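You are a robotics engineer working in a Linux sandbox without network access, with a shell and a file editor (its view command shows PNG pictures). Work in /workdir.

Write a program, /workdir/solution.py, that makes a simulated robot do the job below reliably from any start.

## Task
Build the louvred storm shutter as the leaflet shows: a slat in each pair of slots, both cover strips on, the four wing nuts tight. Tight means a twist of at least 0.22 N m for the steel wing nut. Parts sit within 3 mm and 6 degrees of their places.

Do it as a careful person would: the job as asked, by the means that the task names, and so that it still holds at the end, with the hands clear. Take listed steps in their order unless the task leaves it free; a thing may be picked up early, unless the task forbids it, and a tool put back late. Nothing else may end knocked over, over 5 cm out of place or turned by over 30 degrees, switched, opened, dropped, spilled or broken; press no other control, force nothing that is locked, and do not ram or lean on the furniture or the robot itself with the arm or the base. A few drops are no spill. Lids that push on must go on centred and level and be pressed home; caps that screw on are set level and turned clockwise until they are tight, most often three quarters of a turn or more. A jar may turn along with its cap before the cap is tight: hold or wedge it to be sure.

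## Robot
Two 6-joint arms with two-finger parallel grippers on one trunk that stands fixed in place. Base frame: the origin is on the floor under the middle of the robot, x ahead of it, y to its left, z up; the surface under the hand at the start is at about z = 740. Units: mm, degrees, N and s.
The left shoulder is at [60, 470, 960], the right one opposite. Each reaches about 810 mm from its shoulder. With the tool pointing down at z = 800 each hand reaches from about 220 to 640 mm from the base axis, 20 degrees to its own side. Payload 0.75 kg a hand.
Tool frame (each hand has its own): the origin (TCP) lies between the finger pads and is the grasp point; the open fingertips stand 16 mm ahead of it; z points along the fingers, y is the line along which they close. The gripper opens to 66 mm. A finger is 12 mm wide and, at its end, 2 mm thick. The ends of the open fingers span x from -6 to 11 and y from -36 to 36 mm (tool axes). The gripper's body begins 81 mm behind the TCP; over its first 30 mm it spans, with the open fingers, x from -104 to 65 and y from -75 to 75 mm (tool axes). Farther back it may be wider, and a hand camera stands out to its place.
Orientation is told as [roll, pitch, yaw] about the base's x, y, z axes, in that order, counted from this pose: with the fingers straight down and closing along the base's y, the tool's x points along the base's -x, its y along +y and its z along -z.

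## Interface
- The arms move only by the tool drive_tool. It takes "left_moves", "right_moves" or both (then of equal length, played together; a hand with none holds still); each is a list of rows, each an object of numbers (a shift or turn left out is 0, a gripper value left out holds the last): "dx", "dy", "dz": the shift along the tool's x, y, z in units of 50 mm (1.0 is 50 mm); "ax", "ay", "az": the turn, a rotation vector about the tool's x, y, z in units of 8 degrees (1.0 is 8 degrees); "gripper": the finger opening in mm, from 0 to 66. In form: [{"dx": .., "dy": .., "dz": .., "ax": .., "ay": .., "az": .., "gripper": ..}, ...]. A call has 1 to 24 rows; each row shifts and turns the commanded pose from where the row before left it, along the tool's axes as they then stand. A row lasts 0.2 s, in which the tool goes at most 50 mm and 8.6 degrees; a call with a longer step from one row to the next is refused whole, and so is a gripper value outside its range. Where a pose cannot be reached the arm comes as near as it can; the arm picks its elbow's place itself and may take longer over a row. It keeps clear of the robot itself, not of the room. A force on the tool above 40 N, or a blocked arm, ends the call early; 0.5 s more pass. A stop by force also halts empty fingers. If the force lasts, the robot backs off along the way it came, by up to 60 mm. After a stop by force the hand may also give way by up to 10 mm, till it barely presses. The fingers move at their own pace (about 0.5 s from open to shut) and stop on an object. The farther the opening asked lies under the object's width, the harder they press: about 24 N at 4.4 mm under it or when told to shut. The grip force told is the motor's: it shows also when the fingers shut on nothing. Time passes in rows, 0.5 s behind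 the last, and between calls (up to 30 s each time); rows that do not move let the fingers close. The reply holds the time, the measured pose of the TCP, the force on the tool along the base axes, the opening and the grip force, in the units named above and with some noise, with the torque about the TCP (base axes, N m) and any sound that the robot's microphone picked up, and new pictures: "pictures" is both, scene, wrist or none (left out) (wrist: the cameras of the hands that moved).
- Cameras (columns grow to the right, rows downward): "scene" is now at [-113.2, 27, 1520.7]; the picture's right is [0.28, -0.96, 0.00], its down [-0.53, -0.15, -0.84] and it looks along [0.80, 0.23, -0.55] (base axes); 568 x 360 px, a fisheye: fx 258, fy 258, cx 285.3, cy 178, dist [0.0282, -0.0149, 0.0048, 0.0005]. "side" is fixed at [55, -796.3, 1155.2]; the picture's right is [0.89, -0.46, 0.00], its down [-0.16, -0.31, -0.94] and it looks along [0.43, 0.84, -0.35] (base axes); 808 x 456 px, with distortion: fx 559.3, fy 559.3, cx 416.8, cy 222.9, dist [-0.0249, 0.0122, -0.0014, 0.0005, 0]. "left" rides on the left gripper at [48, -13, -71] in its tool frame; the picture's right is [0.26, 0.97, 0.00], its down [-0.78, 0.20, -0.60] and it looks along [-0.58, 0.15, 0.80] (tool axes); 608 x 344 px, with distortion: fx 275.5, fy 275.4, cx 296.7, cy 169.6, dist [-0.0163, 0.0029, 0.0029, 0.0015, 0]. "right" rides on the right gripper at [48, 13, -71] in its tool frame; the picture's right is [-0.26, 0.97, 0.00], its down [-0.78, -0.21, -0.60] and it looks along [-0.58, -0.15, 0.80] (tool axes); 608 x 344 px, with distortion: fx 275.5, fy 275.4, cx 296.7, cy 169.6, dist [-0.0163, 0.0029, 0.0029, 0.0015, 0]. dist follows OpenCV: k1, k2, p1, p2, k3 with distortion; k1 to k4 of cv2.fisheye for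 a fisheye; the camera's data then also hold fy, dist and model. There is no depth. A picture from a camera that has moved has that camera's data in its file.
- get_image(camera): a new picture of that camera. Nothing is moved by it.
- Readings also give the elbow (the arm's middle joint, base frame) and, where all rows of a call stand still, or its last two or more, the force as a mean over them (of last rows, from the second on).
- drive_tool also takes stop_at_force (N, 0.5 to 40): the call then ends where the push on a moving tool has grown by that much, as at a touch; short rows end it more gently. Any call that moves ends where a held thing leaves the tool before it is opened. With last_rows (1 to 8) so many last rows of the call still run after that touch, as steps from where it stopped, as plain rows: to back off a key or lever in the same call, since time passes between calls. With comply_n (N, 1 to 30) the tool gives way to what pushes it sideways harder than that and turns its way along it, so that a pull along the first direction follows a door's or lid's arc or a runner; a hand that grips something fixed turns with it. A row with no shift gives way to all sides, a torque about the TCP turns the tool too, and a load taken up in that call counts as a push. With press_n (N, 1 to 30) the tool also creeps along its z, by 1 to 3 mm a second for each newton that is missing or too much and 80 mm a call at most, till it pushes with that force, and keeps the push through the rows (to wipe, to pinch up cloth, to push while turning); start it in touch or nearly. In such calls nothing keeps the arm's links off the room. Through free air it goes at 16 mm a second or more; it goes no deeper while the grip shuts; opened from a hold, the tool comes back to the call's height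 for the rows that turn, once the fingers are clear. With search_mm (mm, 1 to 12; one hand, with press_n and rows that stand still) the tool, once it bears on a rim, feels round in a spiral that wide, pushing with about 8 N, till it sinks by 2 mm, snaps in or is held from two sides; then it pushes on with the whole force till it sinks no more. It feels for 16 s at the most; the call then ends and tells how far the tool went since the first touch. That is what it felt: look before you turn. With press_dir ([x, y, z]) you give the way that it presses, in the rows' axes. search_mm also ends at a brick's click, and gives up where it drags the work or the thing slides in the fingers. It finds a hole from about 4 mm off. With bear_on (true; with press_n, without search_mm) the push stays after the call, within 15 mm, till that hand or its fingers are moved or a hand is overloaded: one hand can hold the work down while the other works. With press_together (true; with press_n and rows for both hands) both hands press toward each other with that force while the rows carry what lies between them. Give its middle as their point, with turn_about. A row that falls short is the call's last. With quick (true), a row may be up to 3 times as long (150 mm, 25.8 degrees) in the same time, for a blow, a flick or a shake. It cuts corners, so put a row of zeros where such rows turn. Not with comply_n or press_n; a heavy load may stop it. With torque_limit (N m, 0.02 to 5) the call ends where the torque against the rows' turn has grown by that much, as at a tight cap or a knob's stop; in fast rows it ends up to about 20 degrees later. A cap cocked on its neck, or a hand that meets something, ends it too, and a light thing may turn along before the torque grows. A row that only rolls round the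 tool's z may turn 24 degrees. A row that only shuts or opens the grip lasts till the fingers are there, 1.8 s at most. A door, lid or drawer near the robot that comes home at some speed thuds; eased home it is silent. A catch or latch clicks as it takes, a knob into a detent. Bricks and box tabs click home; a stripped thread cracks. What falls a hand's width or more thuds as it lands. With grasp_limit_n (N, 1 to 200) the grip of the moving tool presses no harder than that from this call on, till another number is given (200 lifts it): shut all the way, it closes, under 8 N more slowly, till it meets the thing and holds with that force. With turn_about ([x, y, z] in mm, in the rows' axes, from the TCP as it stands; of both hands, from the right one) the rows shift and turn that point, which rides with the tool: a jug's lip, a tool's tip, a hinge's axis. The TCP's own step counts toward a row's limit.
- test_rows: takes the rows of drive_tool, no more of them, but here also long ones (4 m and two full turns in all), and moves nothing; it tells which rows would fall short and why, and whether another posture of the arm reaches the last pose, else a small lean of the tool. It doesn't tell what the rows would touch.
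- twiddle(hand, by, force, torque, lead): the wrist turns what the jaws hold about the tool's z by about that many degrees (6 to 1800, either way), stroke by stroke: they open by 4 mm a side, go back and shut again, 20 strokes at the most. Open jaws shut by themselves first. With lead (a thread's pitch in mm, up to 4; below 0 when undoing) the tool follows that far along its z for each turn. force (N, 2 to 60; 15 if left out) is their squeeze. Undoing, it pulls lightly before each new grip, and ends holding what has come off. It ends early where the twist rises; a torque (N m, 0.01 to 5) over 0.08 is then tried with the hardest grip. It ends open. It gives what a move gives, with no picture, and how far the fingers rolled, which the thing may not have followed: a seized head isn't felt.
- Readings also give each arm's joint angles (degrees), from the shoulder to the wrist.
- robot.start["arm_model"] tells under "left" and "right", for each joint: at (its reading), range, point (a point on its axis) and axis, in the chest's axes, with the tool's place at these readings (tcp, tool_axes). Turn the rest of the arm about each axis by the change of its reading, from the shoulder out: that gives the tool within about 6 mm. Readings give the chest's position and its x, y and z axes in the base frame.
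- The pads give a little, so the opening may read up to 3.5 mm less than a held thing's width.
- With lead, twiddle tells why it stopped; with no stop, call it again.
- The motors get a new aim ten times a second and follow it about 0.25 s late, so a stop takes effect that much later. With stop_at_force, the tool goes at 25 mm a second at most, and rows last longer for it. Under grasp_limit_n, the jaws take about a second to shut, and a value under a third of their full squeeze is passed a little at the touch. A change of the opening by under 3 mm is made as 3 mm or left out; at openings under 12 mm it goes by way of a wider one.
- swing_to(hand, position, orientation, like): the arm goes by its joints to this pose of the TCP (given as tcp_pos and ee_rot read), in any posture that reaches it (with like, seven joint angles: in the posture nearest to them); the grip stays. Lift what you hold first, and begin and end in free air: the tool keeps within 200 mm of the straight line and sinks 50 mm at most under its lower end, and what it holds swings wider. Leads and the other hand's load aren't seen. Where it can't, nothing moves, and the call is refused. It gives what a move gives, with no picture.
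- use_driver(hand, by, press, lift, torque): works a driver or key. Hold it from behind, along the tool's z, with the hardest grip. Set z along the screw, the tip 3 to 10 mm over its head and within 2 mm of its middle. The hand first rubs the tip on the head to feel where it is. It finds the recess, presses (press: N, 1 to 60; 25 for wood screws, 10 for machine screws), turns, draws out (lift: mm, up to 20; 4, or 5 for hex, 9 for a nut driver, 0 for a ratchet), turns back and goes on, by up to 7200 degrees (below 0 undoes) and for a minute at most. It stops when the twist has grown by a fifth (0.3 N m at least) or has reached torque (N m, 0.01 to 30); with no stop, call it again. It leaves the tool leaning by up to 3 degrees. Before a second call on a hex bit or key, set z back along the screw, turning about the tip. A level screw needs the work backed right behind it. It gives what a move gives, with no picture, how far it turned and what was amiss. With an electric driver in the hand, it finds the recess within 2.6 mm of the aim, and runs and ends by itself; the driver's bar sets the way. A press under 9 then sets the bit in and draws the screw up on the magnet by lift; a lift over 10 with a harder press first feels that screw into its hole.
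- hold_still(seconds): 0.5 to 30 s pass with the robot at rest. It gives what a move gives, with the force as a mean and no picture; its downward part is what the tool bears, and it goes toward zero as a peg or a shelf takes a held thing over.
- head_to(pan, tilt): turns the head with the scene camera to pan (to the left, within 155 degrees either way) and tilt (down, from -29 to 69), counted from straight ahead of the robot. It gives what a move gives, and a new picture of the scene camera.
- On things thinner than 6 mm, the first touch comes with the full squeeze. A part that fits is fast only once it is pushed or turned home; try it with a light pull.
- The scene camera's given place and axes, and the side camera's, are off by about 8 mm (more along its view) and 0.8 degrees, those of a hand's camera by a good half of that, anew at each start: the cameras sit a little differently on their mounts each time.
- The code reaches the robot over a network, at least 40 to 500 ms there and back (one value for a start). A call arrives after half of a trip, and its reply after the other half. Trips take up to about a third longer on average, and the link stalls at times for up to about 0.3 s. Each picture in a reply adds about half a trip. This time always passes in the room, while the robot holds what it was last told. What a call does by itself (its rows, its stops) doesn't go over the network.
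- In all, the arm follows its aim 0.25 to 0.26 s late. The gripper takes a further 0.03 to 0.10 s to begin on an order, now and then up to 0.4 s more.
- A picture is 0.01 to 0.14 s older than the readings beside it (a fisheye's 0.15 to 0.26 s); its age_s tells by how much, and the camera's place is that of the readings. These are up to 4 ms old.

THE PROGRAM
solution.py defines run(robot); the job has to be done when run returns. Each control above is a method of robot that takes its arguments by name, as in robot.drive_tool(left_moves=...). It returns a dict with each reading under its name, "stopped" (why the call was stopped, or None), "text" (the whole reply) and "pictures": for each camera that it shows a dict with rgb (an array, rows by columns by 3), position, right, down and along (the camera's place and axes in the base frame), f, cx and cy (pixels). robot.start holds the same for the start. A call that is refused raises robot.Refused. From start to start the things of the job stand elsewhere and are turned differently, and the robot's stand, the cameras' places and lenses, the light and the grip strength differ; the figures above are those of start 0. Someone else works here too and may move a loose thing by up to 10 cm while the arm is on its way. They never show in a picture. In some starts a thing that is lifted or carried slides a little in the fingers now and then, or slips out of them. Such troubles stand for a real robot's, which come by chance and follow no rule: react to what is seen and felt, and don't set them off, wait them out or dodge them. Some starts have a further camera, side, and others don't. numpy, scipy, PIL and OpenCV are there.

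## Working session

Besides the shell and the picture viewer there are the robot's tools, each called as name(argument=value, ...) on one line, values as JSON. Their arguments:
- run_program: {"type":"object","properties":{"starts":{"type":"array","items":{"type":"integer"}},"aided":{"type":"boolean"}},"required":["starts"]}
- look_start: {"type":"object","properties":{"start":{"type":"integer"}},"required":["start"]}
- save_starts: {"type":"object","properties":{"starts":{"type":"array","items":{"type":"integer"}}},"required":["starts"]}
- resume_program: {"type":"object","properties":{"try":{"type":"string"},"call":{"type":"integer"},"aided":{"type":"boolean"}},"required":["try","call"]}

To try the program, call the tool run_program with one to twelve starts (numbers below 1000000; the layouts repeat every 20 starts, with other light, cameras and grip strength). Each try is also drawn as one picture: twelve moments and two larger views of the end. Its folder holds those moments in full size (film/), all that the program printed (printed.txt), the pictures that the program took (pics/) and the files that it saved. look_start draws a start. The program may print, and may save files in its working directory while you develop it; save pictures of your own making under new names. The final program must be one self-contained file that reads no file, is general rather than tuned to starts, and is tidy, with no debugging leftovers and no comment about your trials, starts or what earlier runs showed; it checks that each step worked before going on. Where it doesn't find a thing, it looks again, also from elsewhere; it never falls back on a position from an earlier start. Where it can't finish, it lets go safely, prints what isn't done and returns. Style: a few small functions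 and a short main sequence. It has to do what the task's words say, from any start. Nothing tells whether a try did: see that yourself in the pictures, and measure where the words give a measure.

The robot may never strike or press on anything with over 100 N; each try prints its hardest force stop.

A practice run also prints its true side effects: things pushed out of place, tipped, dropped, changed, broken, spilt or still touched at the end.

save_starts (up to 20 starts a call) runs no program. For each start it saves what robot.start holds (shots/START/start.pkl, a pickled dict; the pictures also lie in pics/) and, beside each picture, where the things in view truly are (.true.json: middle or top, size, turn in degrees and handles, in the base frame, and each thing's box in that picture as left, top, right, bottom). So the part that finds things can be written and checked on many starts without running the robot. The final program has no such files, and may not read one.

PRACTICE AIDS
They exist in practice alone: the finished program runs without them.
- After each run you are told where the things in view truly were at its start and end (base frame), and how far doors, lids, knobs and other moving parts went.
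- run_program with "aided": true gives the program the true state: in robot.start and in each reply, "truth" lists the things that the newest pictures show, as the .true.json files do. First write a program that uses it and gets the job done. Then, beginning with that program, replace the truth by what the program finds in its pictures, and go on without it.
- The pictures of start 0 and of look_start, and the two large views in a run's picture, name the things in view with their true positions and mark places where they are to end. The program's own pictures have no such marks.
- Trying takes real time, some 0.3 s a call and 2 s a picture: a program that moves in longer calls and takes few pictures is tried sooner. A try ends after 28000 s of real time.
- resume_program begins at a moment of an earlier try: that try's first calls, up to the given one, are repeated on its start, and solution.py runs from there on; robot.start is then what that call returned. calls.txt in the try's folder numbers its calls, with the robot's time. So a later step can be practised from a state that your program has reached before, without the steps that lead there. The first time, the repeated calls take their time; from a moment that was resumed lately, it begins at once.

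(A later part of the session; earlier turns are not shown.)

```bash
cd /workdir; cat src/c_vision.py src/e_calib.py
```

```text
# ---------------------------------------------------------------- pictures

# A fitted pose; how many edge points bear it out, their share along the part's worse axis and in all; how firmly they fix it.
Fit = namedtuple("Fit", "pose hits share overall information")
Match = namedtuple("Match", "points indices pixels normals weights")


class View:
    """A picture, with the pose of its camera in the world."""

    def __init__(self, picture, pose):
        self.lens, self.pose = picture, pose
        self.rgb = cv2.GaussianBlur(picture["rgb"].astype(np.float32), (0, 0), 0.7)
        self.height, self.width = self.rgb.shape[:2]
        soft = cv2.GaussianBlur(self.rgb, (0, 0), 1.2)
        most, least = soft.max(2), soft.min(2)
        black = ((most < 85) & (most - least < 0.3 * most + 2)).astype(np.uint8)
        block = np.ones((5, 5))
        self.covered = cv2.dilate(cv2.morphologyEx(black, cv2.MORPH_OPEN, block), block)

    def moved(self, by):
        view = copy.copy(self)
        view.pose = by @ self.pose
        return view

    def project(self, points):
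        """Pixels of world points; what lies far out of view lands outside the picture."""
        p, lens, k = apply(inv(self.pose), points), self.lens, self.lens["dist"]
        x, y = (p[..., i] / np.maximum(p[..., 2], 1e-3) for i in (0, 1))
        r2 = x * x + y * y + 1e-12
        if lens["model"] == "fisheye":
            t = np.arctan(np.sqrt(r2))
            gain = t * (1 + k[0] * t**2 + k[1] * t**4 + k[2] * t**6 + k[3] * t**8) / np.sqrt(r2)
            u, v = x * gain, y * gain
        else:
            near = r2 < 4
            r2 = np.minimum(r2, 4)
            gain = 1 + k[0] * r2 + k[1] * r2**2 + k[4] * r2**3
            u = x * gain + near * (2 * k[2] * x * y + k[3] * (r2 + 2 * x * x))
            v = y * gain + near * (2 * k[3] * x * y + k[2] * (r2 + 2 * y * y))
        return np.stack([u * lens["f"] + lens["cx"], v * lens["fy"] + lens["cy"]], -1).clip(-5e3, 5e3)

    def inside(self, pixels, margin=3):
        return np.all((pixels > margin) & (pixels < np.array([self.width, self.height]) - 1 - margin), -1)

    def shows(self, point):
        pixel = self.project(point)
        return self.inside(pixel) and not self.covered[int(pixel[1]), int(pixel[0])]

    def outline(self, things, scale=1.0):
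        """The shape of things, each a pose and its boxes, in the picture shrunk by scale."""
        mask = np.zeros((round(self.height * scale), round(self.width * scale)), np.uint8)
        for pose, boxes in things:
            for low, high in boxes:
                points = apply(pose, grid(low, high, 10))
                local = apply(inv(self.pose), points)
                points = points[(local[:, 2] > 3) & (abs(local[:, :2]).max(1) < 2 * local[:, 2])]
                if len(points) > 2:
                    corners = np.round(((self.project(points) + 0.5) * scale - 0.5) * 16).astype(np.int32)
                    cv2.fillConvexPoly(mask, cv2.convexHull(corners), 1, cv2.LINE_8, 4)
        return mask

    def against_table(self):
        """How much bluer and how much brighter than the brown table each pixel is, as logarithms."""
        red, green, blue = np.moveaxis(np.log(self.rgb + 5), 2, 0)
        brown = (self.covered == 0) & (blue < red - 0.2) & (green < red - 0.15)
        return [image - (np.median(image[brown]) if brown.any() else 0) for image in (blue - red, green)]


def sample(image, pixels):
    u, v = pixels[..., 0].astype(np.float32), pixels[..., 1].astype(np.float32)
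    return cv2.remap(image, u, v, cv2.INTER_LINEAR, borderMode=cv2.BORDER_REPLICATE)


def told_pose(picture):
    """The camera's pose in the base frame, as the picture tells it."""
    u, _, vt = np.linalg.svd(np.c_[picture["right"], picture["down"], picture["along"]])
    pose = shift(*picture["position"])
    pose[:3, :3] = u @ vt
    return pose


def hidden(eye, points, boxes):
    """Which points a box (low corner, high corner) hides from the eye."""
    ray = points - eye + 1e-9
    low, high = np.moveaxis(np.array(boxes, float), 1, 0)[:, :, None]
    a, b = (low + 0.8 - eye) / ray, (high - 0.8 - eye) / ray
    enter, leave = np.minimum(a, b).max(2), np.maximum(a, b).min(2)
    return ((enter < leave) & (enter < 1) & (enter > 0)).any(0)


class Model:
    """A part as points on its edges, each with the edge's direction and the normals of its two faces.
    The radius rounds the edges; on a part with shine, an edge of the wrong colour still counts that much."""

    def __init__(self, edges, boxes, colour, step=4, radius=0, shine=0):
        rows = []
        for a, b, *normals in np.array(edges, float):
            length = norm(b - a)
            count = max(1, round(length / step))
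            trim = min(2.0, 0.3 * length) / length
            parts = np.linspace(trim, 1 - trim, count) if count > 1 else [0.5]
            rows += [[a + (b - a) * t, (b - a) / length, *unit(np.array(normals))] for t in parts]
        self.points, self.along, self.first, self.second = np.moveaxis(np.array(rows), 1, 0)
        self.crosswise = abs(self.along[:, 0]) < 0.7
        self.boxes, self.colour, self.radius, self.shine = boxes, np.array(colour, np.float32), radius, shine

    def visible(self, view, pose, screens=()):
        """Which edge points are in view, where they show on the part, and the direction that leads into their brighter face."""
        eye = apply(inv(pose), view.pose[:3, 3])
        sight = unit(eye - self.points)
        facing = np.array([(sight * n).sum(1) for n in (self.first, self.second)])
        points = self.points + self.radius * (unit(abs(facing[1:].T) * self.first + abs(facing[:1].T) * self.second) - self.first - self.second)
        world = apply(pose, points)
        seen = (facing.max(0) > 0.1) & view.inside(view.project(world))
        for screen_pose, boxes in [(pose, self.boxes), *screens]:
            seen[seen] = ~hidden(apply(inv(screen_pose), view.pose[:3, 3]), apply(inv(screen_pose), world[seen]), boxes)
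        light = np.where(facing > 0.03, [self.first @ pose[2, :3], self.second @ pose[2, :3]], -9)
        seen &= abs(light[0] - light[1]) > 0.3
        first_wins = (light[0] > light[1])[:, None]
        own, other = np.where(first_wins, self.first, self.second), np.where(first_wins, self.second, self.first)
        return seen, points, own * (own * other).sum(1, keepdims=True) - other

    def insight(self, eye):
        """How much each edge point moves across the line of sight as the part shifts and turns, mm for mm."""
        sight = eye - self.points
        across = np.cross(sight, self.along) / np.square(sight).sum(1, keepdims=True)
        levers = np.sqrt(np.square(self.points).mean(0).sum() - np.square(self.points).mean(0))
        return np.c_[across, np.cross(self.points, across) / levers]

    def match(self, view, pose, reach, screens=()):
        """The edge points in view, each with its index and the pixel, normal and weight of an edge within reach pixels."""
        seen, points, inward = self.visible(view, pose, screens)
        points = points[seen]
        if not len(points):
            return Match(points, np.zeros(0, int), points[:, :2], points[:, :2], np.zeros(0))
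        pixels = view.project(apply(pose, points))
        along = unit(view.project(apply(pose, points + 0.3 * self.along[seen])) - pixels)
        normal = along[:, ::-1] * [-1, 1]
        normal *= np.sign(((view.project(apply(pose, points + 0.3 * inward[seen])) - pixels) * normal).sum(1))[:, None]
        steps = np.arange(-reach - 1, reach + 1.01, 0.5)
        line = pixels[:, None] + steps[:, None] * normal[:, None]
        profile = sum(sample(view.rgb, line + k * along[:, None]) for k in (-1, 0, 1)) / 3
        slope, steps = profile[:, 2:] - profile[:, :-2], steps[1:-1]
        strength = np.clip(6 * slope @ self.colour, self.shine * norm(slope, axis=2), norm(slope, axis=2))
        covered = sample(view.covered, line)[:, 1:-1] > 0
        peak = (strength >= np.roll(strength, 1, 1)) & (strength > np.roll(strength, -1, 1)) & (strength > 3) & ~covered
        peak[:, [0, -1]] = False
        score = np.sqrt(strength) * peak * np.exp(-0.5 * (steps / reach) ** 2)
        row, best = np.arange(len(points)), score.argmax(1).clip(1, len(steps) - 2)
        a, b, c = (strength[row, best + k] for k in (-1, 0, 1))
        offset = steps[best] + 0.5 * np.clip(0.5 * (a - c) / np.minimum(a - 2 * b + c, -1e-6), -0.5, 0.5)
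        weight, free = np.minimum(b / 12, 1) * (score[row, best] > 0), ~covered[:, len(steps) // 2]
        return Match(points[free], np.flatnonzero(seen)[free], (pixels + offset[:, None] * normal)[free], normal[free], weight[free])

    def fit(self, views, pose, spread, reaches=(12, 8, 5, 3, 2.5), screens=(), about=np.eye(4), nudge=np.zeros(6)):
        """The pose that lays the edges on the pictures; spread is how far each freedom of the frame about may be off."""
        prior, moved = 1 / np.square(np.asarray(spread, float) + 1e-4), twist(nudge)
        start, back = pose @ about, inv(about)
        for reach in reaches:
            matches = [self.match(view, start @ moved @ back, reach, screens) for view in views]
            index, weight = np.concatenate([m.indices for m in matches]), np.concatenate([m.weights for m in matches])

            def misfit(by):
                return np.concatenate([((v.project(apply(start @ by @ back, m.points)) - m.pixels) * m.normals).sum(1) for v, m in zip(views, matches)])

            error = misfit(moved)
            slopes = np.stack([(misfit(moved @ twist(0.01 * e)) - error) / 0.01 for e in np.eye(6)], 1)
            for _ in range(3):
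                weighted = slopes.T * weight / (1 + (4 * error / reach) ** 2) ** 2
                information = weighted @ slopes
                pull = weighted @ error + prior * untwist(moved)
                moved = moved @ twist(-np.linalg.solve(information + np.diag(prior), pull))
                error = misfit(moved)
        pixels_per_mm = max(view.lens["f"] / norm(view.pose[:3, 3] - pose[:3, 3]) for view in views)
        hit, crosswise = (abs(error) < 0.8 + 0.5 * pixels_per_mm) & (weight > 0), self.crosswise[index]
        share = min(hit[crosswise == way].sum() / max((crosswise == way).sum(), 10) for way in set(self.crosswise))
        return Fit(start @ moved @ back, hit.sum(), share, hit.sum() / max(len(hit), 20), information)

    def search(self, views, pose, spread, tries=12, **options):
        """The best of fits that begin here and there within the spread."""
        nudges = np.random.default_rng(0).normal(size=(tries, 6)) * spread
        best = self.fit(views, pose, spread, **options)
        for nudge in nudges:
            if best.share > 0.88:
                break
            best = max(best, self.fit(views, pose, spread, nudge=nudge, **options), key=lambda fit: fit.hits * (fit.share + 0.2))
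        return best


def mosaic(views, images, low, high, z, step):
    """Images of the views laid on the level plane z, rows along x and columns along y; near views count most."""
    x, y = np.meshgrid(np.arange(low[0], high[0], step), np.arange(low[1], high[1], step), indexing="ij")
    places, total, weights = np.stack([x, y, np.full(x.shape, z)], -1), 0, 1e-6
    for view, image in zip(views, images):
        pixels = view.project(places)
        weight = view.inside(pixels, 0) * (sample(view.covered, pixels) == 0) * (300 / norm(places - view.pose[:3, 3], axis=2)) ** 4
        total, weights = total + weight * sample(np.float32(image), pixels), weights + weight
    return np.float32(total / weights)


def best_places(image, template, angles):
    """The peaks (score, row and column, angle) at which the template covers the image, the best first."""
    size, best, turned = int(np.hypot(*template.shape)) | 1, np.full(image.shape, -1e9), np.zeros(image.shape)
    for angle in angles:
        matrix = cv2.getRotationMatrix2D(((template.shape[1] - 1) / 2, (template.shape[0] - 1) / 2), float(angle), 1)
        matrix[:, 2] += (size - np.array(template.shape[::-1])) / 2
        cover = cv2.filter2D(image, -1, cv2.warpAffine(template, matrix, (size, size)), borderType=cv2.BORDER_CONSTANT)
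        turned[cover > best] = angle
        best = np.maximum(best, cover)
    peaks = np.argwhere(best >= cv2.dilate(best, np.ones((13, 13))))
    found = [(best[tuple(p)] / template.clip(0).sum(), p, turned[tuple(p)]) for p in peaks]
    return sorted(found, key=lambda peak: -peak[0])


# ---------------------------------------------------------------- calibration on the frame

FRAME = Model(frame_edges(), FRAME_BARS, TEAL)
FREE = (50, 50, 50, 10, 10, 10)


def is_teal(rgb):
    return (rgb @ np.float32(TEAL) > 0.25 * rgb[..., 1] + 2).astype(np.float32)


def find_frame(robot):
    """A view of the head camera, and the frame's pose in the base frame that it shows."""
    for pan, tilt in ((0, 52), (20, 60), (-20, 42)):
        picture = robot.head_to(pan=pan, tilt=tilt)["pictures"]["scene"]
        view = View(picture, told_pose(picture))
        low, step = np.array([100, -600]), 4
        teal = mosaic([view], [is_teal(view.rgb)], low, (900, 600), TABLE + 30, step)
        ring = np.ones((252 // step, 368 // step), np.float32)
        ring[12:-12, 10:-10] = -0.3
        score, middle, yaw = best_places(teal, ring, range(-40, 41, 2))[0]
        if score > 0.5:
            rough = shift(*(low + step * middle), TABLE) @ turn(yaw * Z)
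            return view, FRAME.fit([view], rough, (20, 20, 0, 0, 0, 3), (4, 3, 2, 2)).pose
    raise Failed("the frame is not to be seen")


def find_leaflet(view, frame):
    """The room that the leaflet takes up."""
    low, step = frame[:2, 3] + (140, -400), 4
    pale = mosaic([view], [np.sign(view.against_table()[0] - 0.16) * (1 - is_teal(view.rgb))], low, low + (200, 800), TABLE, step)
    foot = np.pad(np.ones((3, 416 // step), np.float32), ((3, 0), (4, 4)), constant_values=-1)
    score, middle, yaw = best_places(pale, foot, range(-24, 25))[0]
    pose = inv(frame) @ shift(*(low + step * middle), TABLE) @ turn(yaw * Z)
    note("leaflet", untwist(pose)[[0, 1, 5]], score)
    return (pose, LEAFLET_BOXES) if score > 0.7 else BEHIND_THE_FRAME


def frame_in(view):
    """The frame's fit in a hand camera's picture whose pose may be several degrees off."""
    small = cv2.resize(view.rgb, None, fx=0.25, fy=0.25, interpolation=cv2.INTER_AREA)
    free = cv2.resize(view.covered, small.shape[1::-1], interpolation=cv2.INTER_NEAREST) == 0
    teal, best = np.pad((2 * is_teal(small) - 1) * free, 12), (-np.inf, None)
    for roll in (-6, -3, 0, 3, 6):
        rolled = view.pose @ turn(roll * Z) @ inv(view.pose)
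        _, score, _, place = cv2.minMaxLoc(cv2.matchTemplate(teal, np.float32(view.outline([(rolled, FRAME_BARS)], 0.25)), cv2.TM_CCORR))
        if score > best[0]:
            pan, tilt = np.degrees((np.array(place) - 12) * 3.6 / view.lens["f"])
            best = (score, view.pose @ turn((-tilt, pan, 0)) @ inv(view.pose) @ rolled)
    return FRAME.fit([view], best[1], FREE, (14, 10, 7, 5, 3, 2.5, 2.5))


def calibration_postures(arm, count):
    """Postures, as unlike each other as can be, in which the hand's camera has a good view of the frame."""
    random, lens, things, found = np.random.default_rng(0), arm.lens, arm.tall_things(), []
    while len(found) < 120:
        roll, pitch, yaw = random.uniform((-50, -35, -130), (50, 40, 130))
        pose = shift(*random.uniform((-260, -300, 130), (20, 300, 270))) @ turn(yaw * Z) @ turn(pitch * Y) @ turn(roll * X) @ DOWN
        lens.pose = pose @ arm.mount
        if arm.slack(pose) > 6 and lens.pose[2, 3] > 170 and arm.room(arm.joints_for(pose), things) > 35:
            pixels = lens.project(FRAME.points[::8])
            if (lens.inside(pixels) & (sample(lens.covered, pixels[None])[0] == 0)).mean() > 0.5:
                found.append(arm.joints_for(pose))
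    found = np.array(found)
    scaled, chosen = found / found.std(0), [0]
    while len(chosen) < count:
        chosen.append(norm(scaled[:, None] - scaled[chosen], axis=2).min(1).argmax())
    rest, order = [found[i] for i in chosen], [arm.q]
    while rest:
        order.append(rest.pop(int(np.argmin([abs(q - order[-1]).max() for q in rest]))))
    return order[1:]


def solve_calibration(arm, sightings, base, mount):
    """Fits the arm's base, joint zeros and camera mount to sightings (joints, view, fit); returns their misfits."""
    spread = np.repeat([20, 2, 3, 4, 0.5], [3, 3, 6, 3, 3])
    floor = np.diag(np.repeat([0.3, 0.05], 3) ** 2)
    cameras = [inv(fit.pose) @ view.pose for _, view, fit in sightings]
    weights = []
    for camera, (_, _, fit) in zip(cameras, sightings):
        carry = np.stack([untwist(inv(camera) @ twist(1e-3 * e) @ camera) * 1e3 for e in np.eye(6)], 1)
        doubt = carry @ inv(fit.information + 1e-4 * np.eye(6)) @ carry.T
        weights.append(np.linalg.cholesky(inv(doubt + floor)).T)

    def misfit(x):
        arm.base, arm.zero, arm.mount = base @ twist(x[:6]), x[6:12], mount @ twist(x[12:])
        errors = [w @ untwist(inv(arm.pose_at(s[0]) @ arm.mount) @ camera) for s, camera, w in zip(sightings, cameras, weights)]
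        return np.concatenate([*errors, x / spread])

    solution = least_squares(misfit, np.zeros(18), loss="soft_l1", x_scale=spread, ftol=1e-4)
    return norm(misfit(solution.x)[:-18].reshape(-1, 6), axis=1)


def calibrate(arm):
    """Finds where the hand truly is, from views of the frame in many postures."""
    base, mount, shots = arm.base, arm.mount, []
    for q in calibration_postures(arm, 16):
        arm.travel(arm.pose_at(q))
        view = arm.look()
        shots.append((arm.q, view))
    for sight in (frame_in, frame_in, lambda view: FRAME.fit([view], np.eye(4), FREE, (4, 2.5, 2))):
        sightings = [(q, view, sight(view)) for q, view in shots]
        good = [s for s in sightings if s[2].share > 0.5 and s[2].hits > 100]
        if len(good) < 3:
            raise Failed(f"the {arm.name} hand's camera does not find the frame")
        misfits = solve_calibration(arm, good, base, mount)
        for q, view in shots:
            view.pose = arm.pose_at(q) @ arm.mount
        note("calib", arm.name, len(good), np.median(misfits), misfits.max())
    note(arm.zero, untwist(inv(base) @ arm.base), untwist(inv(mount) @ arm.mount))
    if np.median(misfits) > 4 or len(good) < 8:
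        raise Failed(f"the {arm.name} arm's views of the frame do not agree")
```

```bash
cd /workdir; ls runs | tail -14; for s in 37; do grep -n "checkpoint step9" runs/034_start$s/log.txt; awk '/checkpoint step9/{f=1} f' runs/034_start$s/log.txt | grep -v "^\[[0-9]*\] \(frame\|hold\|carry\)" | cut -c1-200 | head -150; done
```

```text
032_start2
033_start2
034_start20
034_start22
034_start26
034_start27
034_start32
034_start33
034_start34
034_start35
034_start36
034_start37
034_start38
034_start39
181:[819] checkpoint step9 819
[819] checkpoint step9 819
[825] last look wing nut [-0.01  0.2   0.   -0.   -0.    0.11] 3 0.0 0.05 grip [-17.   0.   3.   0.  -0. 180.] 0.5
[825] FAILED fit_nut (108, 120) the wing nut is no longer where it was
[825] checkpoint presurvey1 825
[888] found [0, 0, 4]
[888] checkpoint survey1 888
[892] last look wing nut [-0.2   0.35  0.    0.    0.   -0.19] 73 0.85 0.92 grip [-17.   0.   3.   0.   0.  -0.] 0.44
[895] down [ 0.17  0.03  1.7  -0.18  0.12  0.05] [-1.5 -0.4  0.4]
[901] grip wing nut right [-0.64  0.32 -0.3  -0.07  0.02 -0.05] 2.4 33.4 [-1.2 -0.9  0.5]
[916] laid [ 0.68  0.48  0.16  0.23 -0.17 -0.08] [-0.1 -0.5  4.2]
[922] last look wing nut [-0.06  0.33  0.   -0.    0.   -0.35] 66 1.0 1.0 grip [17.  0.  3.  0.  0.  0.] 0.32
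[927] down [ 0.79 -1.69 -1.38  0.18  0.18  0.04] [ 1.  -0.8  0.8]
[930] grip wing nut left [-0.69  0.13  0.33 -0.11 -0.14  0.04] 2.4 33.0 [ 0.3 -2.   0.1]
[953] mouth None True [ 0.13 -0.18  0.6  -0.13 -0.07 -0.07]
[956] pull 0.94 62.73
[969] on stud [  -0.08   -0.19   -0.15   -0.13    0.04 -178.84] 62.35 41.78 163 0.94 0.96
[969] arc left 70 [-0.  0. -1.]
[977]   swing 69 [-0.83 -0.17  1.62 -0.11 -0.18 -0.81] 32.9 32.9 32.7 0.2 [ 2.6 -2.8 -0.2]
[984]   swing 69 [-0.55 -0.46  1.61 -0.12 -0.27 -0.31] 16.6 16.3 33.3 0.07 [ 2.6 -2.7  0.2]
[991]   swing 69 [-0.74 -0.32  1.3  -0.02 -0.37 -0.3 ] 33.6 33.6 33.1 0.06 [-0.5 -1.2  0.1]
[999]   swing 69 [ 0.74 -0.11  0.61 -0.12 -0.27 -0.4 ] 16.3 16.3 33.3 0.09 [ 2.3 -1.8  0.8]
[1005]   swing 69 [-1.49 -0.39  1.2  -0.12 -0.37 -0.01] 33.6 33.6 32.0 0.05 [ 2.4 -1.  -2.2]
[1013]   swing 69 [ 0.17 -0.32  0.82 -0.23 -0.18 -0.31] 15.6 15.6 33.1 0.07 [ 4.8 -2.1 -0.7]
[1020]   swing 69 [-0.   -0.42 -1.08 -0.43 -0.08 -0.21] 15.6 14.9 33.0 0.04 [ 2.3 -1.9 -0.1]
[1028] STOP drive_tool stopped in row 6 (left hand): the torque grew by the amount asked; the commanded pose is now the measured one
[1028]   swing 58 [-0.23  0.1  -1.2  -0.22 -0.44 -0.27] 33.4 14.9 33.2 0.03 [-0.6  0.6  4.9]
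[1039] on stud [ 0.11  0.17 -7.57  0.23  0.02 13.81] 54.77 55.59 160 0.9 0.91
[1039] wing left 20 [-17.   0.   3.   0.   0.  -0.] 3.5 0.4
[1045] down [ 0.22 -0.51  1.65 -0.14  0.   -0.36] [ 0.6 -0.2  0.7]
[1050] grip wing nut left [ 0.48 -0.68 -0.05 -0.13  0.01 -0.06] 2.4 32.7 [-0.3 -0.5 -0.4]
[1051]   tw [ 0.61 -1.21 -0.14  0.67  0.03 -0.27] 2.4 32.4 0.2 0.28 [ 3.5 -5.2  1.1]
[1052]   tw [ 0.67 -1.01 -0.25  0.65  0.02 -0.98] 2.6 33.1 0.28 0.39 [ 5.9 -4.9 -0.2]
[1053]   tw [ 0.67 -1.4  -0.25  0.55  0.01 -1.08] 2.6 33.1 0.26 0.37 [ 5.3 -5.2  0.3]
[1054]   tw [ 0.51 -1.93 -0.25  0.57 -0.01 -0.68] 2.9 32.6 0.3 0.43 [ 6.3 -6.5  0. ]
[1055]   tw [ 0.51 -2.07 -0.24  1.28 -0.21 -0.6 ] 3.1 33.3 0.28 0.44 [ 7.9 -8.  -0.2]
[1057] checkpoint step10 1057
[1063] last look wing nut [ 0.24  0.37 -0.    0.    0.   -0.39] 70 0.82 0.89 grip [-16.63   0.     3.5    0.    -7.    -0.  ] 1.25
[1066] down [ 0.58  1.71 -0.53 -0.24 -0.03 -0.04] [-1.4  0.2  0.6]
[1072] grip wing nut right [-0.25 -0.39  0.48 -0.13 -0.13  0.06] 2.4 32.9 [1.9 1.  3.3]
[1101] mouth None False [-0.04  0.32 -3.03  0.25  0.17  0.07]
[1104] pull 0.12 62.87
[1115] on stud [-1.7   0.1   0.04  0.02 -0.42  0.25] 62.54 40.2 160 0.9 0.92
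[1115] arc right 34 [-0.19  0.46 -0.87]
[1124] STOP drive_tool stopped in row 3 (right hand): the held thing left the tool; the commanded pose is now the measured one
[1124]   swing 5 [-1.81  0.01  0.07 -0.28 -0.5  -0.69] 31.7 15.4 32.8 0.0 [ 1.4 -0.5  4.8]
[1131]   swing 33 [ 0.93 -0.56  0.08  0.01 -0.08 -0.12] 15.6 15.4 32.9 0.1 [-1.2 -4.2  2.1]
[1138]   swing 33 [-0.13 -0.5   0.34 -0.1   0.02 -0.12] 15.4 15.4 32.7 0.08 [-2.4 -5.1 -0.1]
[1143]   swing 33 [-0.97 -1.42  0.83 -0.05  0.22 -0.2 ] 32.4 15.4 32.9 0.07 [-1.5 -4.1  0.1]
[1147]   swing 33 [-0.45 -0.97  0.76  0.25  0.13 -0.03] 33.1 32.9 31.9 0.06 [-1.8 -5.   0. ]
[1153]   swing 33 [ 0.6  -0.39 -0.19 -0.35  0.12 -0.38] 15.6 15.4 33.0 0.05 [-1.5 -3.5  0.1]
[1157]   swing 33 [-0.34 -0.22 -0.23  0.15  0.23 -0.2 ] 15.4 15.4 32.7 0.11 [-1.6 -3.6  0. ]
[1160] STOP drive_tool stopped in row 2 (right hand): the held thing left the tool; the commanded pose is now the measured one
[1161]   swing 33 [-1.   -0.95  1.07  0.25  0.13 -0.2 ] 15.4 15.4 33.1 0.09 [-1.7 -4.1  1.5]
[1168]   swing 33 [-0.53 -0.59  0.34 -0.15  0.32 -0.2 ] 33.6 33.1 32.3 0.05 [-1.6 -4.4  0.5]
[1176]   swing 33 [-1.73 -0.2  -1.39 -0.25  0.12 -0.2 ] 15.4 15.1 32.8 0.05 [-3.  -4.6  2.7]
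[1180]   swing 33 [ 0.29 -0.36  0.1  -0.1   0.32 -0.11] 15.4 15.1 32.7 0.09 [-1.3 -3.9 -1. ]
[1188] STOP drive_tool stopped in row 6 (right hand): the held thing left the tool; the commanded pose is now the measured one
[1188]   swing 8 [-5.85  1.31 -0.94  0.9  -0.76  0.92] 33.1 11.8 32.5 0.04 [ 1.9  1.7 -3.9]
[1196]   swing 33 [-1.73 -1.49  1.49  0.1   0.12 -0.12] 15.1 15.1 33.4 0.06 [-2.9 -3.7  1.1]
[1201]   swing 33 [-1.18 -0.46 -0.67  0.    0.22 -0.29] 15.1 15.1 32.9 0.08 [-0.8 -3.2  3.4]
[1206] STOP drive_tool stopped in row 8 (right hand): the torque grew by the amount asked; the commanded pose is now the measured one
[1206]   swing 12 [-2.23  2.52  1.08  1.08 -0.74  0.55] 33.4 26.9 17.6 0.12 [ 1.   9.9 -2.1]
[1216] on stud [-0.75  0.26 -5.44 -0.18 -0.49 24.38] 57.1 64.58 104 0.59 0.62
[1219] on stud [-0.71 -0.01 -1.92 -0.09 -0.51 33.47] 60.63 73.66 110 0.62 0.64
[1219] arc right 34 [-0.19  0.46 -0.87]
[1237]   swing 33 [-8.58 -0.43 -4.16 -0.23 -0.59  0.3 ] 2.4 2.4 33.2 0.09 [-3.8 -6.1  2.4]
[1245]   swing 33 [ 1.77  0.41 -0.87 -0.4   0.21 -0.29] 15.4 15.1 32.2 0.06 [-3.7 -4.7 -0.9]
[1252] STOP drive_tool stopped in row 14 (right hand): the torque grew by the amount asked; the commanded pose is now the measured one
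[1252]   swing 22 [-0.19  2.45 -0.95  0.4  -0.03  0.91] 14.9 14.6 33.3 -0.15 [ 0.  -1.1  4.7]
[1263] on stud [  0.09   0.96  -5.42  -0.19  -0.19 -18.43] 55.21 55.24 127 0.68 0.71
[1263] wing right 20 [-16.18   0.     4.01   0.   -14.    -0.  ] 3.5 2.66
[1268] down [ 2.52  0.06  1.65  0.1   0.01 -0.27] [-0.4 -0.4  0. ]
[1274] grip wing nut right [ 0.58 -0.21  0.18  0.33 -0.09 -0.17] 2.9 33.4 [-4.8 -3.7  1.9]
[1275]   tw [ 1.23  3.34  1.68 -0.61  0.38 -0.65] 2.6 33.2 -0.1 -0.13 [-6.8 -4.   2.1]
[1276]   tw [ 0.97  2.26  1.73 -0.36  0.47 -0.84] 2.4 33.2 0.0 -0.03 [-4.9 -1.7  5.3]
[1277]   tw [ 1.05  1.65  1.71 -0.45  0.46 -0.75] 2.4 32.9 0.12 0.1 [0.4 2.1 1.2]
[1278]   tw [ 1.09  1.03  1.59 -0.26  0.45 -0.75] 2.6 32.4 0.22 0.22 [ 0.6  0.8 -1.4]
[1279]   tw [ 0.69  0.31  1.57  0.24  0.24 -0.75] 2.9 32.7 0.25 0.27 [-2.3 -3.3 -0.4]
[1280]   tw [ 0.83 -0.46  1.53  0.05  0.23 -0.65] 3.1 32.7 0.29 0.31 [ 0.  -1.2 -2.5]
[1281]   tw [ 1.42 -1.17  1.59  0.19  0.32 -0.46] 3.6 32.9 0.3 0.34 [-3.6 -5.6  1.1]
[1282]   tw [ 1.21 -1.84  1.75  0.29  0.71 -0.36] 3.8 32.7 0.29 0.34 [-4.7 -7.3  3.5]
[1283]   tw [ 1.2  -2.47  1.85  0.34  0.4  -0.55] 4.3 33.3 0.29 0.34 [-4.5 -6.8  2.8]
[1284]   tw [ 0.92 -2.79  2.02  0.69  0.8  -0.26] 4.6 32.6 0.3 0.38 [-5.1 -8.7  3.5]
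[1285]   tw [ 0.91 -3.42  2.23  0.98  0.79 -0.26] 4.8 32.5 0.26 0.34 [-5.9 -9.1  3.8]
[1286]   tw [ 0.88 -4.05  2.44  0.85  0.68 -0.36] 5.0 32.8 0.25 0.34 [ -6.7 -10.5   4.7]
[1287]   tw [ 1.48 -3.76  2.5   0.9   0.68 -0.06] 4.8 33.1 0.27 0.4 [ -8.4 -12.4   5.6]
[1288]   tw [ 1.32 -4.26  2.75  1.11  1.07 -0.35] 4.8 32.5 0.27 0.41 [-10.6 -13.8   5. ]
[1289]   tw [ 1.38 -4.7   2.64  1.72  1.08 -0.26] 5.0 33.6 0.25 0.39 [-11.8 -14.2   6.9]
[1290]   tw [ 1.04 -5.03  3.14  1.52  1.37 -0.15] 5.0 32.9 0.27 0.48 [-12.7 -18.4   7.6]
[1291]   tw [ 1.33 -4.87  3.29  1.91  1.58 -0.16] 5.0 32.9 0.16 0.38 [-14.1 -18.1   7.3]
[1292]   tw [ 1.64 -4.26  3.32  1.78  1.37 -0.25] 4.8 33.0 0.15 0.41 [-14.7 -18.8   7.5]
[1293]   tw [ 2.13 -4.39  3.3   2.14  1.17 -0.34] 4.8 32.9 0.18 0.45 [-15.1 -18.2   7.4]
[1294]   tw [ 2.09 -4.16  3.33  2.42  1.67 -0.34] 4.6 33.3 0.16 0.49 [-15.7 -20.5   8.2]
[1296] checkpoint step11 1296
[1302] last look wing nut [ 0.21 -0.12  0.    0.    0.   -0.45] 61 0.96 0.98 grip [16.63  0.    3.5   0.    7.    0.  ] 1.31
[1307] down [-1.31 -0.77 -1.43  0.21 -0.18 -0.24] [0.  0.1 1.7]
[1310] grip wing nut right [ 0.41 -0.59  0.19  0.08  0.02 -0.04] 2.4 33.6 [-0.2  0.7 -0.6]
[1323] laid [ 1.82 -0.05 -0.65 -0.42 -0.37 -0.06] [-1.  -2.6  2.6]
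[1329] last look wing nut [-0.73 -0.11  0.   -0.   -0.   -0.18] 72 0.85 0.91 grip [-17.   0.   3.   0.   0.  -0.] 0.32
[1333] down [-2.02  0.89 -0.24 -0.15 -0.39 -0.07] [ 0.4 -1.   1.7]
[1336] grip wing nut left [-0.57  0.44  0.02  0.25 -0.46 -0.58] 2.4 32.8 [ 0.4 -1.2 -0.4]
[1361] mouth None True [ 0.01  0.29 -0.18  0.   -0.11  0.24]
[1364] pull 2.02 62.8
[1369] mouth None True [ 0.13 -0.43  0.29 -0.19 -0.    0.13]
[1372] pull 6.21 61.43
[1377] mouth 0 True [ 0.25 -0.23  0.19 -0.09 -0.01  0.03]
[1379] STOP drive_tool stopped in row 12 (left hand): the force on the tool passed its limit at 40 N (the readings are from after the stop); the commanded pose is now the measured one
[1379] SHORT left m after the stop); the commanded pose is now the measured one
[1379] FAILED fit_nut (-108, 120) the left arm is stopped: stopped in row 12 (left hand): the force on the tool passed its limit at 40 N (the readings are from after the stop); the commanded pose is n
[1396] FAILED fit_nut (-108, 120) there is no place to lay the wing nut for another grip
[1396] FAILED fit_nut (-108, 120) there is no place to lay the wing nut for another grip
[1396] FAILED fit_nut (-108, 120) there is no place to lay the wing nut for another grip
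[1396] FAILED fit_nut (-108, 120) there is no place to lay the wing nut for another grip
[1396] FAILED fit_nut (-108, 120) there is no place to lay the wing nut for another grip
```

```bash
cd /workdir; awk -F'[][]' '$2>=1355 && $2<=1400' runs/034_start37/trace.txt | cut -c1-220; awk -F'[][]' '$2>=1340 && $2<=1380' runs/034_start37/log.txt | cut -c1-200; cat runs/034_start37/printed.txt | tail -30 | cut -c1-250
```

```text
[1355] l n1 gNone q[-46.83 12.94 123.19 1.5 43.79 77.19] e[-0.92 0.78 0.04 0.03 -0.05 -0.33] p[-100. 132.1 83.3] low65 F[-1.4 -0.4 -2.4] M[-0.01, 0.0, -0.01] o2.4
[1356] l n1 gNone q[-46.2 12.91 122.87 1.35 44.11 77.53] e[-0.4 0.65 0.2 -0.15 -0.01 0.34] p[-96.8 133.4 84.6] low66 F[-0.4 0.2 -2.1] M[0.0, -0.04, -0.03] o2.4
[1357] l n1 gNone q[-46.54 12.51 123.25 1.46 43.33 77.52] e[ 0.33 0.35 -0.18 -0.25 -0.48 0.45] p[-97.3 131.6 85.6] low67 F[ 2. -1.8 -1.1] M[0.0, 0.04, 0.03] o2.4
[1358] l n1 gNone q[-46.59 13.03 123.  1.27 44.15 77.6 ] e[-0.05 -0.37 0.34 -0.19 0.04 0.64] p[-99.5 132.7 83.4] low65 F[-3.4 0.8 -0.8] M[0.06, -0.07, -0.03] o2.9
[1359] l n1 gNone q[-46.67 13.08 122.89 1.4 44.25 77.53] e[-0.08 0.81 -0.13 -0.3 0.43 0.66] p[-99.3 132.3 83.6] low65 F[ 0.4 -0.3 -1.8] M[-0.05, -0.01, 0.03] o2.4
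[1360] l n1 gNone q[-46.65 12.74 122.9 1.44 43.96 77.52] e[-0.44 0.58 -0.53 0.04 0.24 0.76] p[-98. 131.3 85.5] low67 F[ 1.3 -1.1 -0.7] M[0.0, 0.03, 0.01] o2.4
[1361] l n1 gNone q[-46.46 12.89 123.02 1.39 43.89 77.24] e[-0.35 -0.52 -0.5 -0.05 -0.07 0.58] p[-98. 132.7 84.2] low66 F[0.4 0.1 0.2] M[-0.05, 0.02, -0.02] o2.4
[1362] l n3 gNone q[-46.52 13.26 123.18 1.89 43.22 77.41] e[ 0.16 -1.03 -0.47 0.24 0.55 0. ] p[-97.2 133. 81.5] low63 F[-1.5 2.3 9.6] M[0.05, 0.09, 0.01] o2.4
[1363] l n12 gNone q[-46.82 14.46 121.31 1.94 44.52 107.29] e[-0.17 -1.02 0.35 0.25 0.54 -0.2 ] p[-94.1 127.5 81.2] low63 F[-5. 4.6 8.4] M[0.12, 0.04, -0.07] o2.4
[1364] l n3 gNone q[-46.85 14.14 121.28 1.88 45.09 107.4 ] e[-0.02 1.26 0.62 -0.07 -0.89 0.13] p[-95. 128. 83.2] low65 F[ 3.8 -2.9 -10.2] M[-0.1, -0.02, -0.02] o2.4
[1365] l n4 gNone q[-46.6 12.7 122.97 1.47 43.83 77.85] e[-0.33 0.44 -0.46 0.04 0.01 0.79] p[-97.7 131.5 85.5] low67 F[ 1.9 -1.3 -1.3] M[0.0, -0.02, -0.02] o2.4
[1366] l n1 gNone q[-46.61 12.71 123.06 1.51 43.64 77.41] e[-0.01 -0.69 0.08 0.04 -0.2 0.34] p[-97.7 131.5 85.1] low67 F[0. 0.2 0.6] M[-0.03, -0.04, 0.01] o2.4
[1367] l n1 gNone q[-46.56 12.99 123.  1.51 44.34 77.45] e[-0.35 -0.52 -0.06 0. 0.23 0.04] p[-99.3 133.6 83.7] low65 F[-0.9 -0.5 0.7] M[-0.02, -0.01, 0.02] o2.4
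[1368] l n1 gNone q[-46.56 12.59 122.98 1.53 43.73 77.55] e[ 0. 0.33 -0.03 0.02 -0.08 0.48] p[-97.1 131.4 86.1] low68 F[ 0.5 -0.4 -1.5] M[0.02, 0.0, 0.02] o2.4
[1369] l n1 gNone q[-46.54 12.84 122.96 1.46 44.22 77.21] e[ 0.01 -0.57 -0.03 -0.07 0.11 0.24] p[-98.6 132.8 84.7] low66 F[-0.4 1.4 -0.1] M[0.04, 0.0, 0.0] o2.4
[1370] l n4 gNone q[-46.51 13.41 123.04 1.64 43.07 77.51] e[ 0.01 -0.88 -0.6 0.06 0.39 0.08] p[-96.7 131.8 81.1] low63 F[-1.2 1.8 8.3] M[0.05, 0.18, -0.02] o2.4
[1371] l n12 gNone q[-46.71 14.82 121.1 1.73 43.9 107.24] e[-0.06 -0.66 0.13 0.04 -0.08 -0.25] p[-92. 125.5 79.8] low61 F[-2.4 1. 5. ] M[0.05, 0.14, 0.0] o2.4
[1372] l n3 gNone q[-46.78 13.95 120.81 1.92 44.91 107.26] e[-0.05 0.71 0.35 0.18 -0.45 0.06] p[-91.5 125.1 86.1] low68 F[ 0.3 -0.8 -0.8] M[-0.08, 0.01, 0.02] o2.4
[1373] l n4 gNone q[-46.31 13. 122.79 1.19 43.67 77.94] e[-0.28 0.59 -0.41 -0.18 -0.24 0.69] p[-96.1 131.4 84.4] low66 F[ 1.1 -2. -1.2] M[0.01, 0.04, -0.01] o2.4
[1374] l n1 gNone q[-46.28 12.99 122.76 1.76 43.8 77.37] e[ 0.03 -0.01 -0.04 0.05 -0.4 0.12] p[-95.2 132.6 84.6] low66 F[-0.9 -0.1 -0.5] M[0.02, -0.02, -0.02] o2.4
[1375] l n1 gNone q[-46.54 12.94 122.83 1.48 43.74 77.31] e[ 0.15 -0.04 0.05 0.11 -0.46 -0.06] p[-96.9 131.2 84.6] low66 F[-0.7 0.5 -0.1] M[-0.01, -0.04, 0.02] o2.4
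[1376] l n1 gNone q[-46.38 13.01 122.74 1.46 44.25 77.77] e[-0.36 0.07 -0.1 -0.02 -0.04 0.06] p[-97.2 132.7 84.5] low66 F[-1.1 0.9 -0.6] M[-0.03, -0.02, 0.01] o2.4
[1377] l n1 gNone q[-46.38 12.98 122.76 1.49 44.17 77.45] e[ 0. -0.03 0.01 0.03 0.27 0.2 ] p[-97. 132.7 84.6] low66 F[-1.1 0.1 0.4] M[0.04, 0.02, -0.05] o2.4
[1378] l n4 gNone q[-46.37 13.72 122.84 1.53 42.84 77.42] e[-0.08 -0.72 -0.55 -0.03 0.07 -0.13] p[-95.3 131.1 80. ] low62 F[-0.2 0.5 7.2] M[0.0, 0.09, -0.03] o2.4
[1380] l n3 gNone q[-46.09 9.25 119.03 1.97 50.49 104.29] e[-0.11 -0.18 0.85 0.28 -0.31 -0.26] p[-86.6 126.4 121.1] low102 F[-1. -0.2 -1.9] M[-0.02, -0.01, 0.03] o2.4
[1381] l n4 gNone q[-47.32 7.49 121.67 2. 50.37 76.62] e[-0.15 0.23 -0.45 0.58 0.24 0.07] p[-101.8 131.7 120.5] low102 F[ 1.9 -1.8 -1.3] M[0.03, -0.03, -0.02] o2.4
[1382] l n2 gNone q[-47.12 9.26 122.69 1.88 47.34 76.42] e[-0.62 -1.03 -0.3 0.49 0.02 -0.62] p[-101.1 132.2 106.3] low88 F[-0.2 0.1 0.7] M[0.02, 0.01, 0.01] o2.4
[1383] r n21 gNone q[ 58.6 42.51 59.14 32.3 64.18 -89.8 ] e[ 0.66 -0.92 0.29 -0.21 0.17 0.79] p[-102.4 -11.7 172.6] low148 F[-2.1 -3. -0.4] M[-0.06, -0.07, -0.05] o65.5
[1386] r n18 gNone q[ 61.54 19.77 101.96 64.61 30.5 22.23] e[ 0.19 0.64 -0.96 -1.48 0.33 1.41] p[-155.5 -54.7 195.6] low159 F[ 1.7 1.4 -0.6] M[-0.01, -0.01, 0.05] o65.5
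[1389] r n18 gNone q[ 52.71 46.85 66.95 61.11 47.58 166. ] e[ 0.93 -1.27 0.61 -0.34 0.04 0.06] p[-52.3 8.4 139.7] low103 F[-1.5 -2.8 -0.8] M[0.01, -0.03, 0.01] o65.5
[1390] r n1 gNone q[ 52.74 47.72 66.83 61.77 47.29 165.51] e[ 0.96 -1.15 0.16 -0.8 0.5 1.18] p[-52.4 9.2 132.2] low95 F[-2.8 -2.8 0.4] M[-0.03, 0.02, 0.02] o65.5
[1393] r n4 gNone q[ 52.66 44.54 56.95 63.8 39.53 145.56] e[ 0.4 0.74 0.42 -0.44 -0.03 0.79] p[ -4.8 45.4 245.3] low195 F[ 1.1 0.4 -1.5] M[-0.01, 0.0, 0.03] o65.5
[1396] r n22 gNone q[-20.03 -25.17 104.47 0.12 95.7 -0.22] e[ 0.3 0.21 -0.91 0.29 0.55 0.01] p[-106. -652.1 373.4] low357 F[ 1.3 -0.3 1.2] M[0.02, -0.03, -0.06] o65.5
[1397] l n1 gNone q[-47.02 7.39 122.48 2.24 49.81 76.14] e[-0.17 0.05 0.64 0.48 -0.13 -0.38] p[-102.5 135.9 117.8] low102 F[ 0.5 0.4 -0.6] M[-0.03, -0.04, -0.02] o2.4
[1398] l n3 gNone q[-26.58 -1.31 133.82 1.67 46.83 96.89] e[ 0. -0.09 -0.24 0.04 -0.03 0.18] p[-82.6 251.2 118.3] low102 F[ 1.2 -0.5 -0.6] M[0.01, 0.01, 0.01] o2.4
[1399] l n6 gNone q[-26.96 12.48 137.58 2.31 29.4 96.04] e[ 0.14 -1.72 0.14 0.63 0.33 -0.5 ] p[-84.4 251.3 40.4] low24 F[1.1 0.8 0.2] M[0.0, 0.05, -0.02] o2.4
[1400] l n7 gNone q[-26.93 16.95 137.57 2.16 24.76 96.11] e[-0.2 -1.42 0.78 0.71 -0.08 -0.87] p[-83.3 250.5 19.3] low3 F[-1.3 0.4 0.3] M[0.04, 0.01, 0.0] o2.4
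[1349] hold wing nut left True [-2.07  0.65 -0.58 -0.14  0.04 -0.1 ] 49 0.84 0.84 other 49 0.84 51 0.82
[1350] frame [ 1.03 -0.39  0.07  0.01 -0.    0.05] 180 0.36
[1361] mouth None True [ 0.01  0.29 -0.18  0.   -0.11  0.24]
[1362] carry [-0.81  0.73  3.03  0.23  0.19 -0.35] [-1.5  2.3  9.6]
[1363] carry [ 1.34 -1.04  2.77 -0.25  0.15 -0.57] [-5.   4.6  8.4]
[1364] carry [ 0.64 -0.93 -4.98 -0.2  -0.1  -0.11] [  3.8  -2.9 -10.2]
[1364] pull 2.02 62.8
[1369] mouth None True [ 0.13 -0.43  0.29 -0.19 -0.    0.13]
[1370] carry [ 0.07  1.76  2.7   0.32 -0.01 -0.25] [-1.2  1.8  8.3]
[1371] carry [ 0.52  1.94  1.4   0.25  0.13 -0.26] [-2.4  1.   5. ]
[1372] carry [-0.31  0.61 -0.8   0.12  0.17 -0.23] [ 0.3 -0.8 -0.8]
[1372] pull 6.21 61.43
[1377] mouth 0 True [ 0.25 -0.23  0.19 -0.09 -0.01  0.03]
[1378] carry [ 0.73  2.16  1.64  0.41 -0.11  0.06] [-0.2  0.5  7.2]
[1379] STOP drive_tool stopped in row 12 (left hand): the force on the tool passed its limit at 40 N (the readings are from after the stop); the commanded pose is now the measured one
[1379] SHORT left m after the stop); the commanded pose is now the measured one
[1379] FAILED fit_nut (-108, 120) the left arm is stopped: stopped in row 12 (left hand): the force on the tool passed its limit at 40 N (the readings are from after the stop); the commanded pose is n
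Stopped, because there is no place to lay the wing nut for another grip. Not done: wing nut 3, wing nut 4.
```

```bash
cd /workdir; grep -h "pull" runs/034_start*/log.txt | awk '{print $3,$4}' | sort -n | tr '\n' ';'; echo; for s in 20 22 26 27 32 33 34 35 36 37 38 39; do echo "== $s"; grep -E "FAILED|DROP|STOP.*(force|blocked)|pull|  arc|\] arc|wing (left|right)|on stud|checkpoint step1[0-3]" runs/034_start$s/log.txt | cut -c1-130 | awk '/step9/{f=1} {print}' | tail -60 | head -0; done
```

```text
-0.32 63.36;-0.2 61.91;-0.07 62.95;0.12 62.87;0.16 62.96;0.19 62.44;0.19 62.7;0.21 62.48;0.22 62.52;0.23 62.86;0.25 62.62;0.26 63.23;0.27 63.63;0.31 63.67;0.34 61.49;0.34 62.51;0.35 62.87;0.35 63.22;0.62 64.64;0.71 63.13;0.72 62.45;0.94 62.73;0.96 61.73;1.0 62.59;1.2 62.89;1.45 62.79;1.52 62.23;1.53 57.3;1.6 62.49;1.95 63.13;1.99 62.53;2.02 61.77;2.02 62.8;2.17 59.35;2.46 61.94;2.57 62.53;3.05 62.56;3.49 62.91;3.64 62.67;3.73 61.37;3.86 61.52;4.31 61.71;4.41 63.06;4.44 60.87;4.62 59.66;4.76 62.48;4.91 60.64;4.93 61.81;4.96 61.05;5.16 60.15;5.18 62.6;5.22 60.69;5.27 60.5;5.47 60.19;5.81 59.63;5.95 64.98;6.02 59.87;6.21 61.43;6.39 59.48;6.62 60.17;6.63 61.89;7.32 62.69;7.36 61.91;8.01 65.19;8.08 64.12;8.25 61.09;9.2 63.1;9.5 62.05;10.8 64.09;13.63 63.81;14.26 65.3;18.12 63.49;
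== 20
== 22
== 26
== 27
== 32
== 33
== 34
== 35
== 36
== 37
== 38
== 39
```

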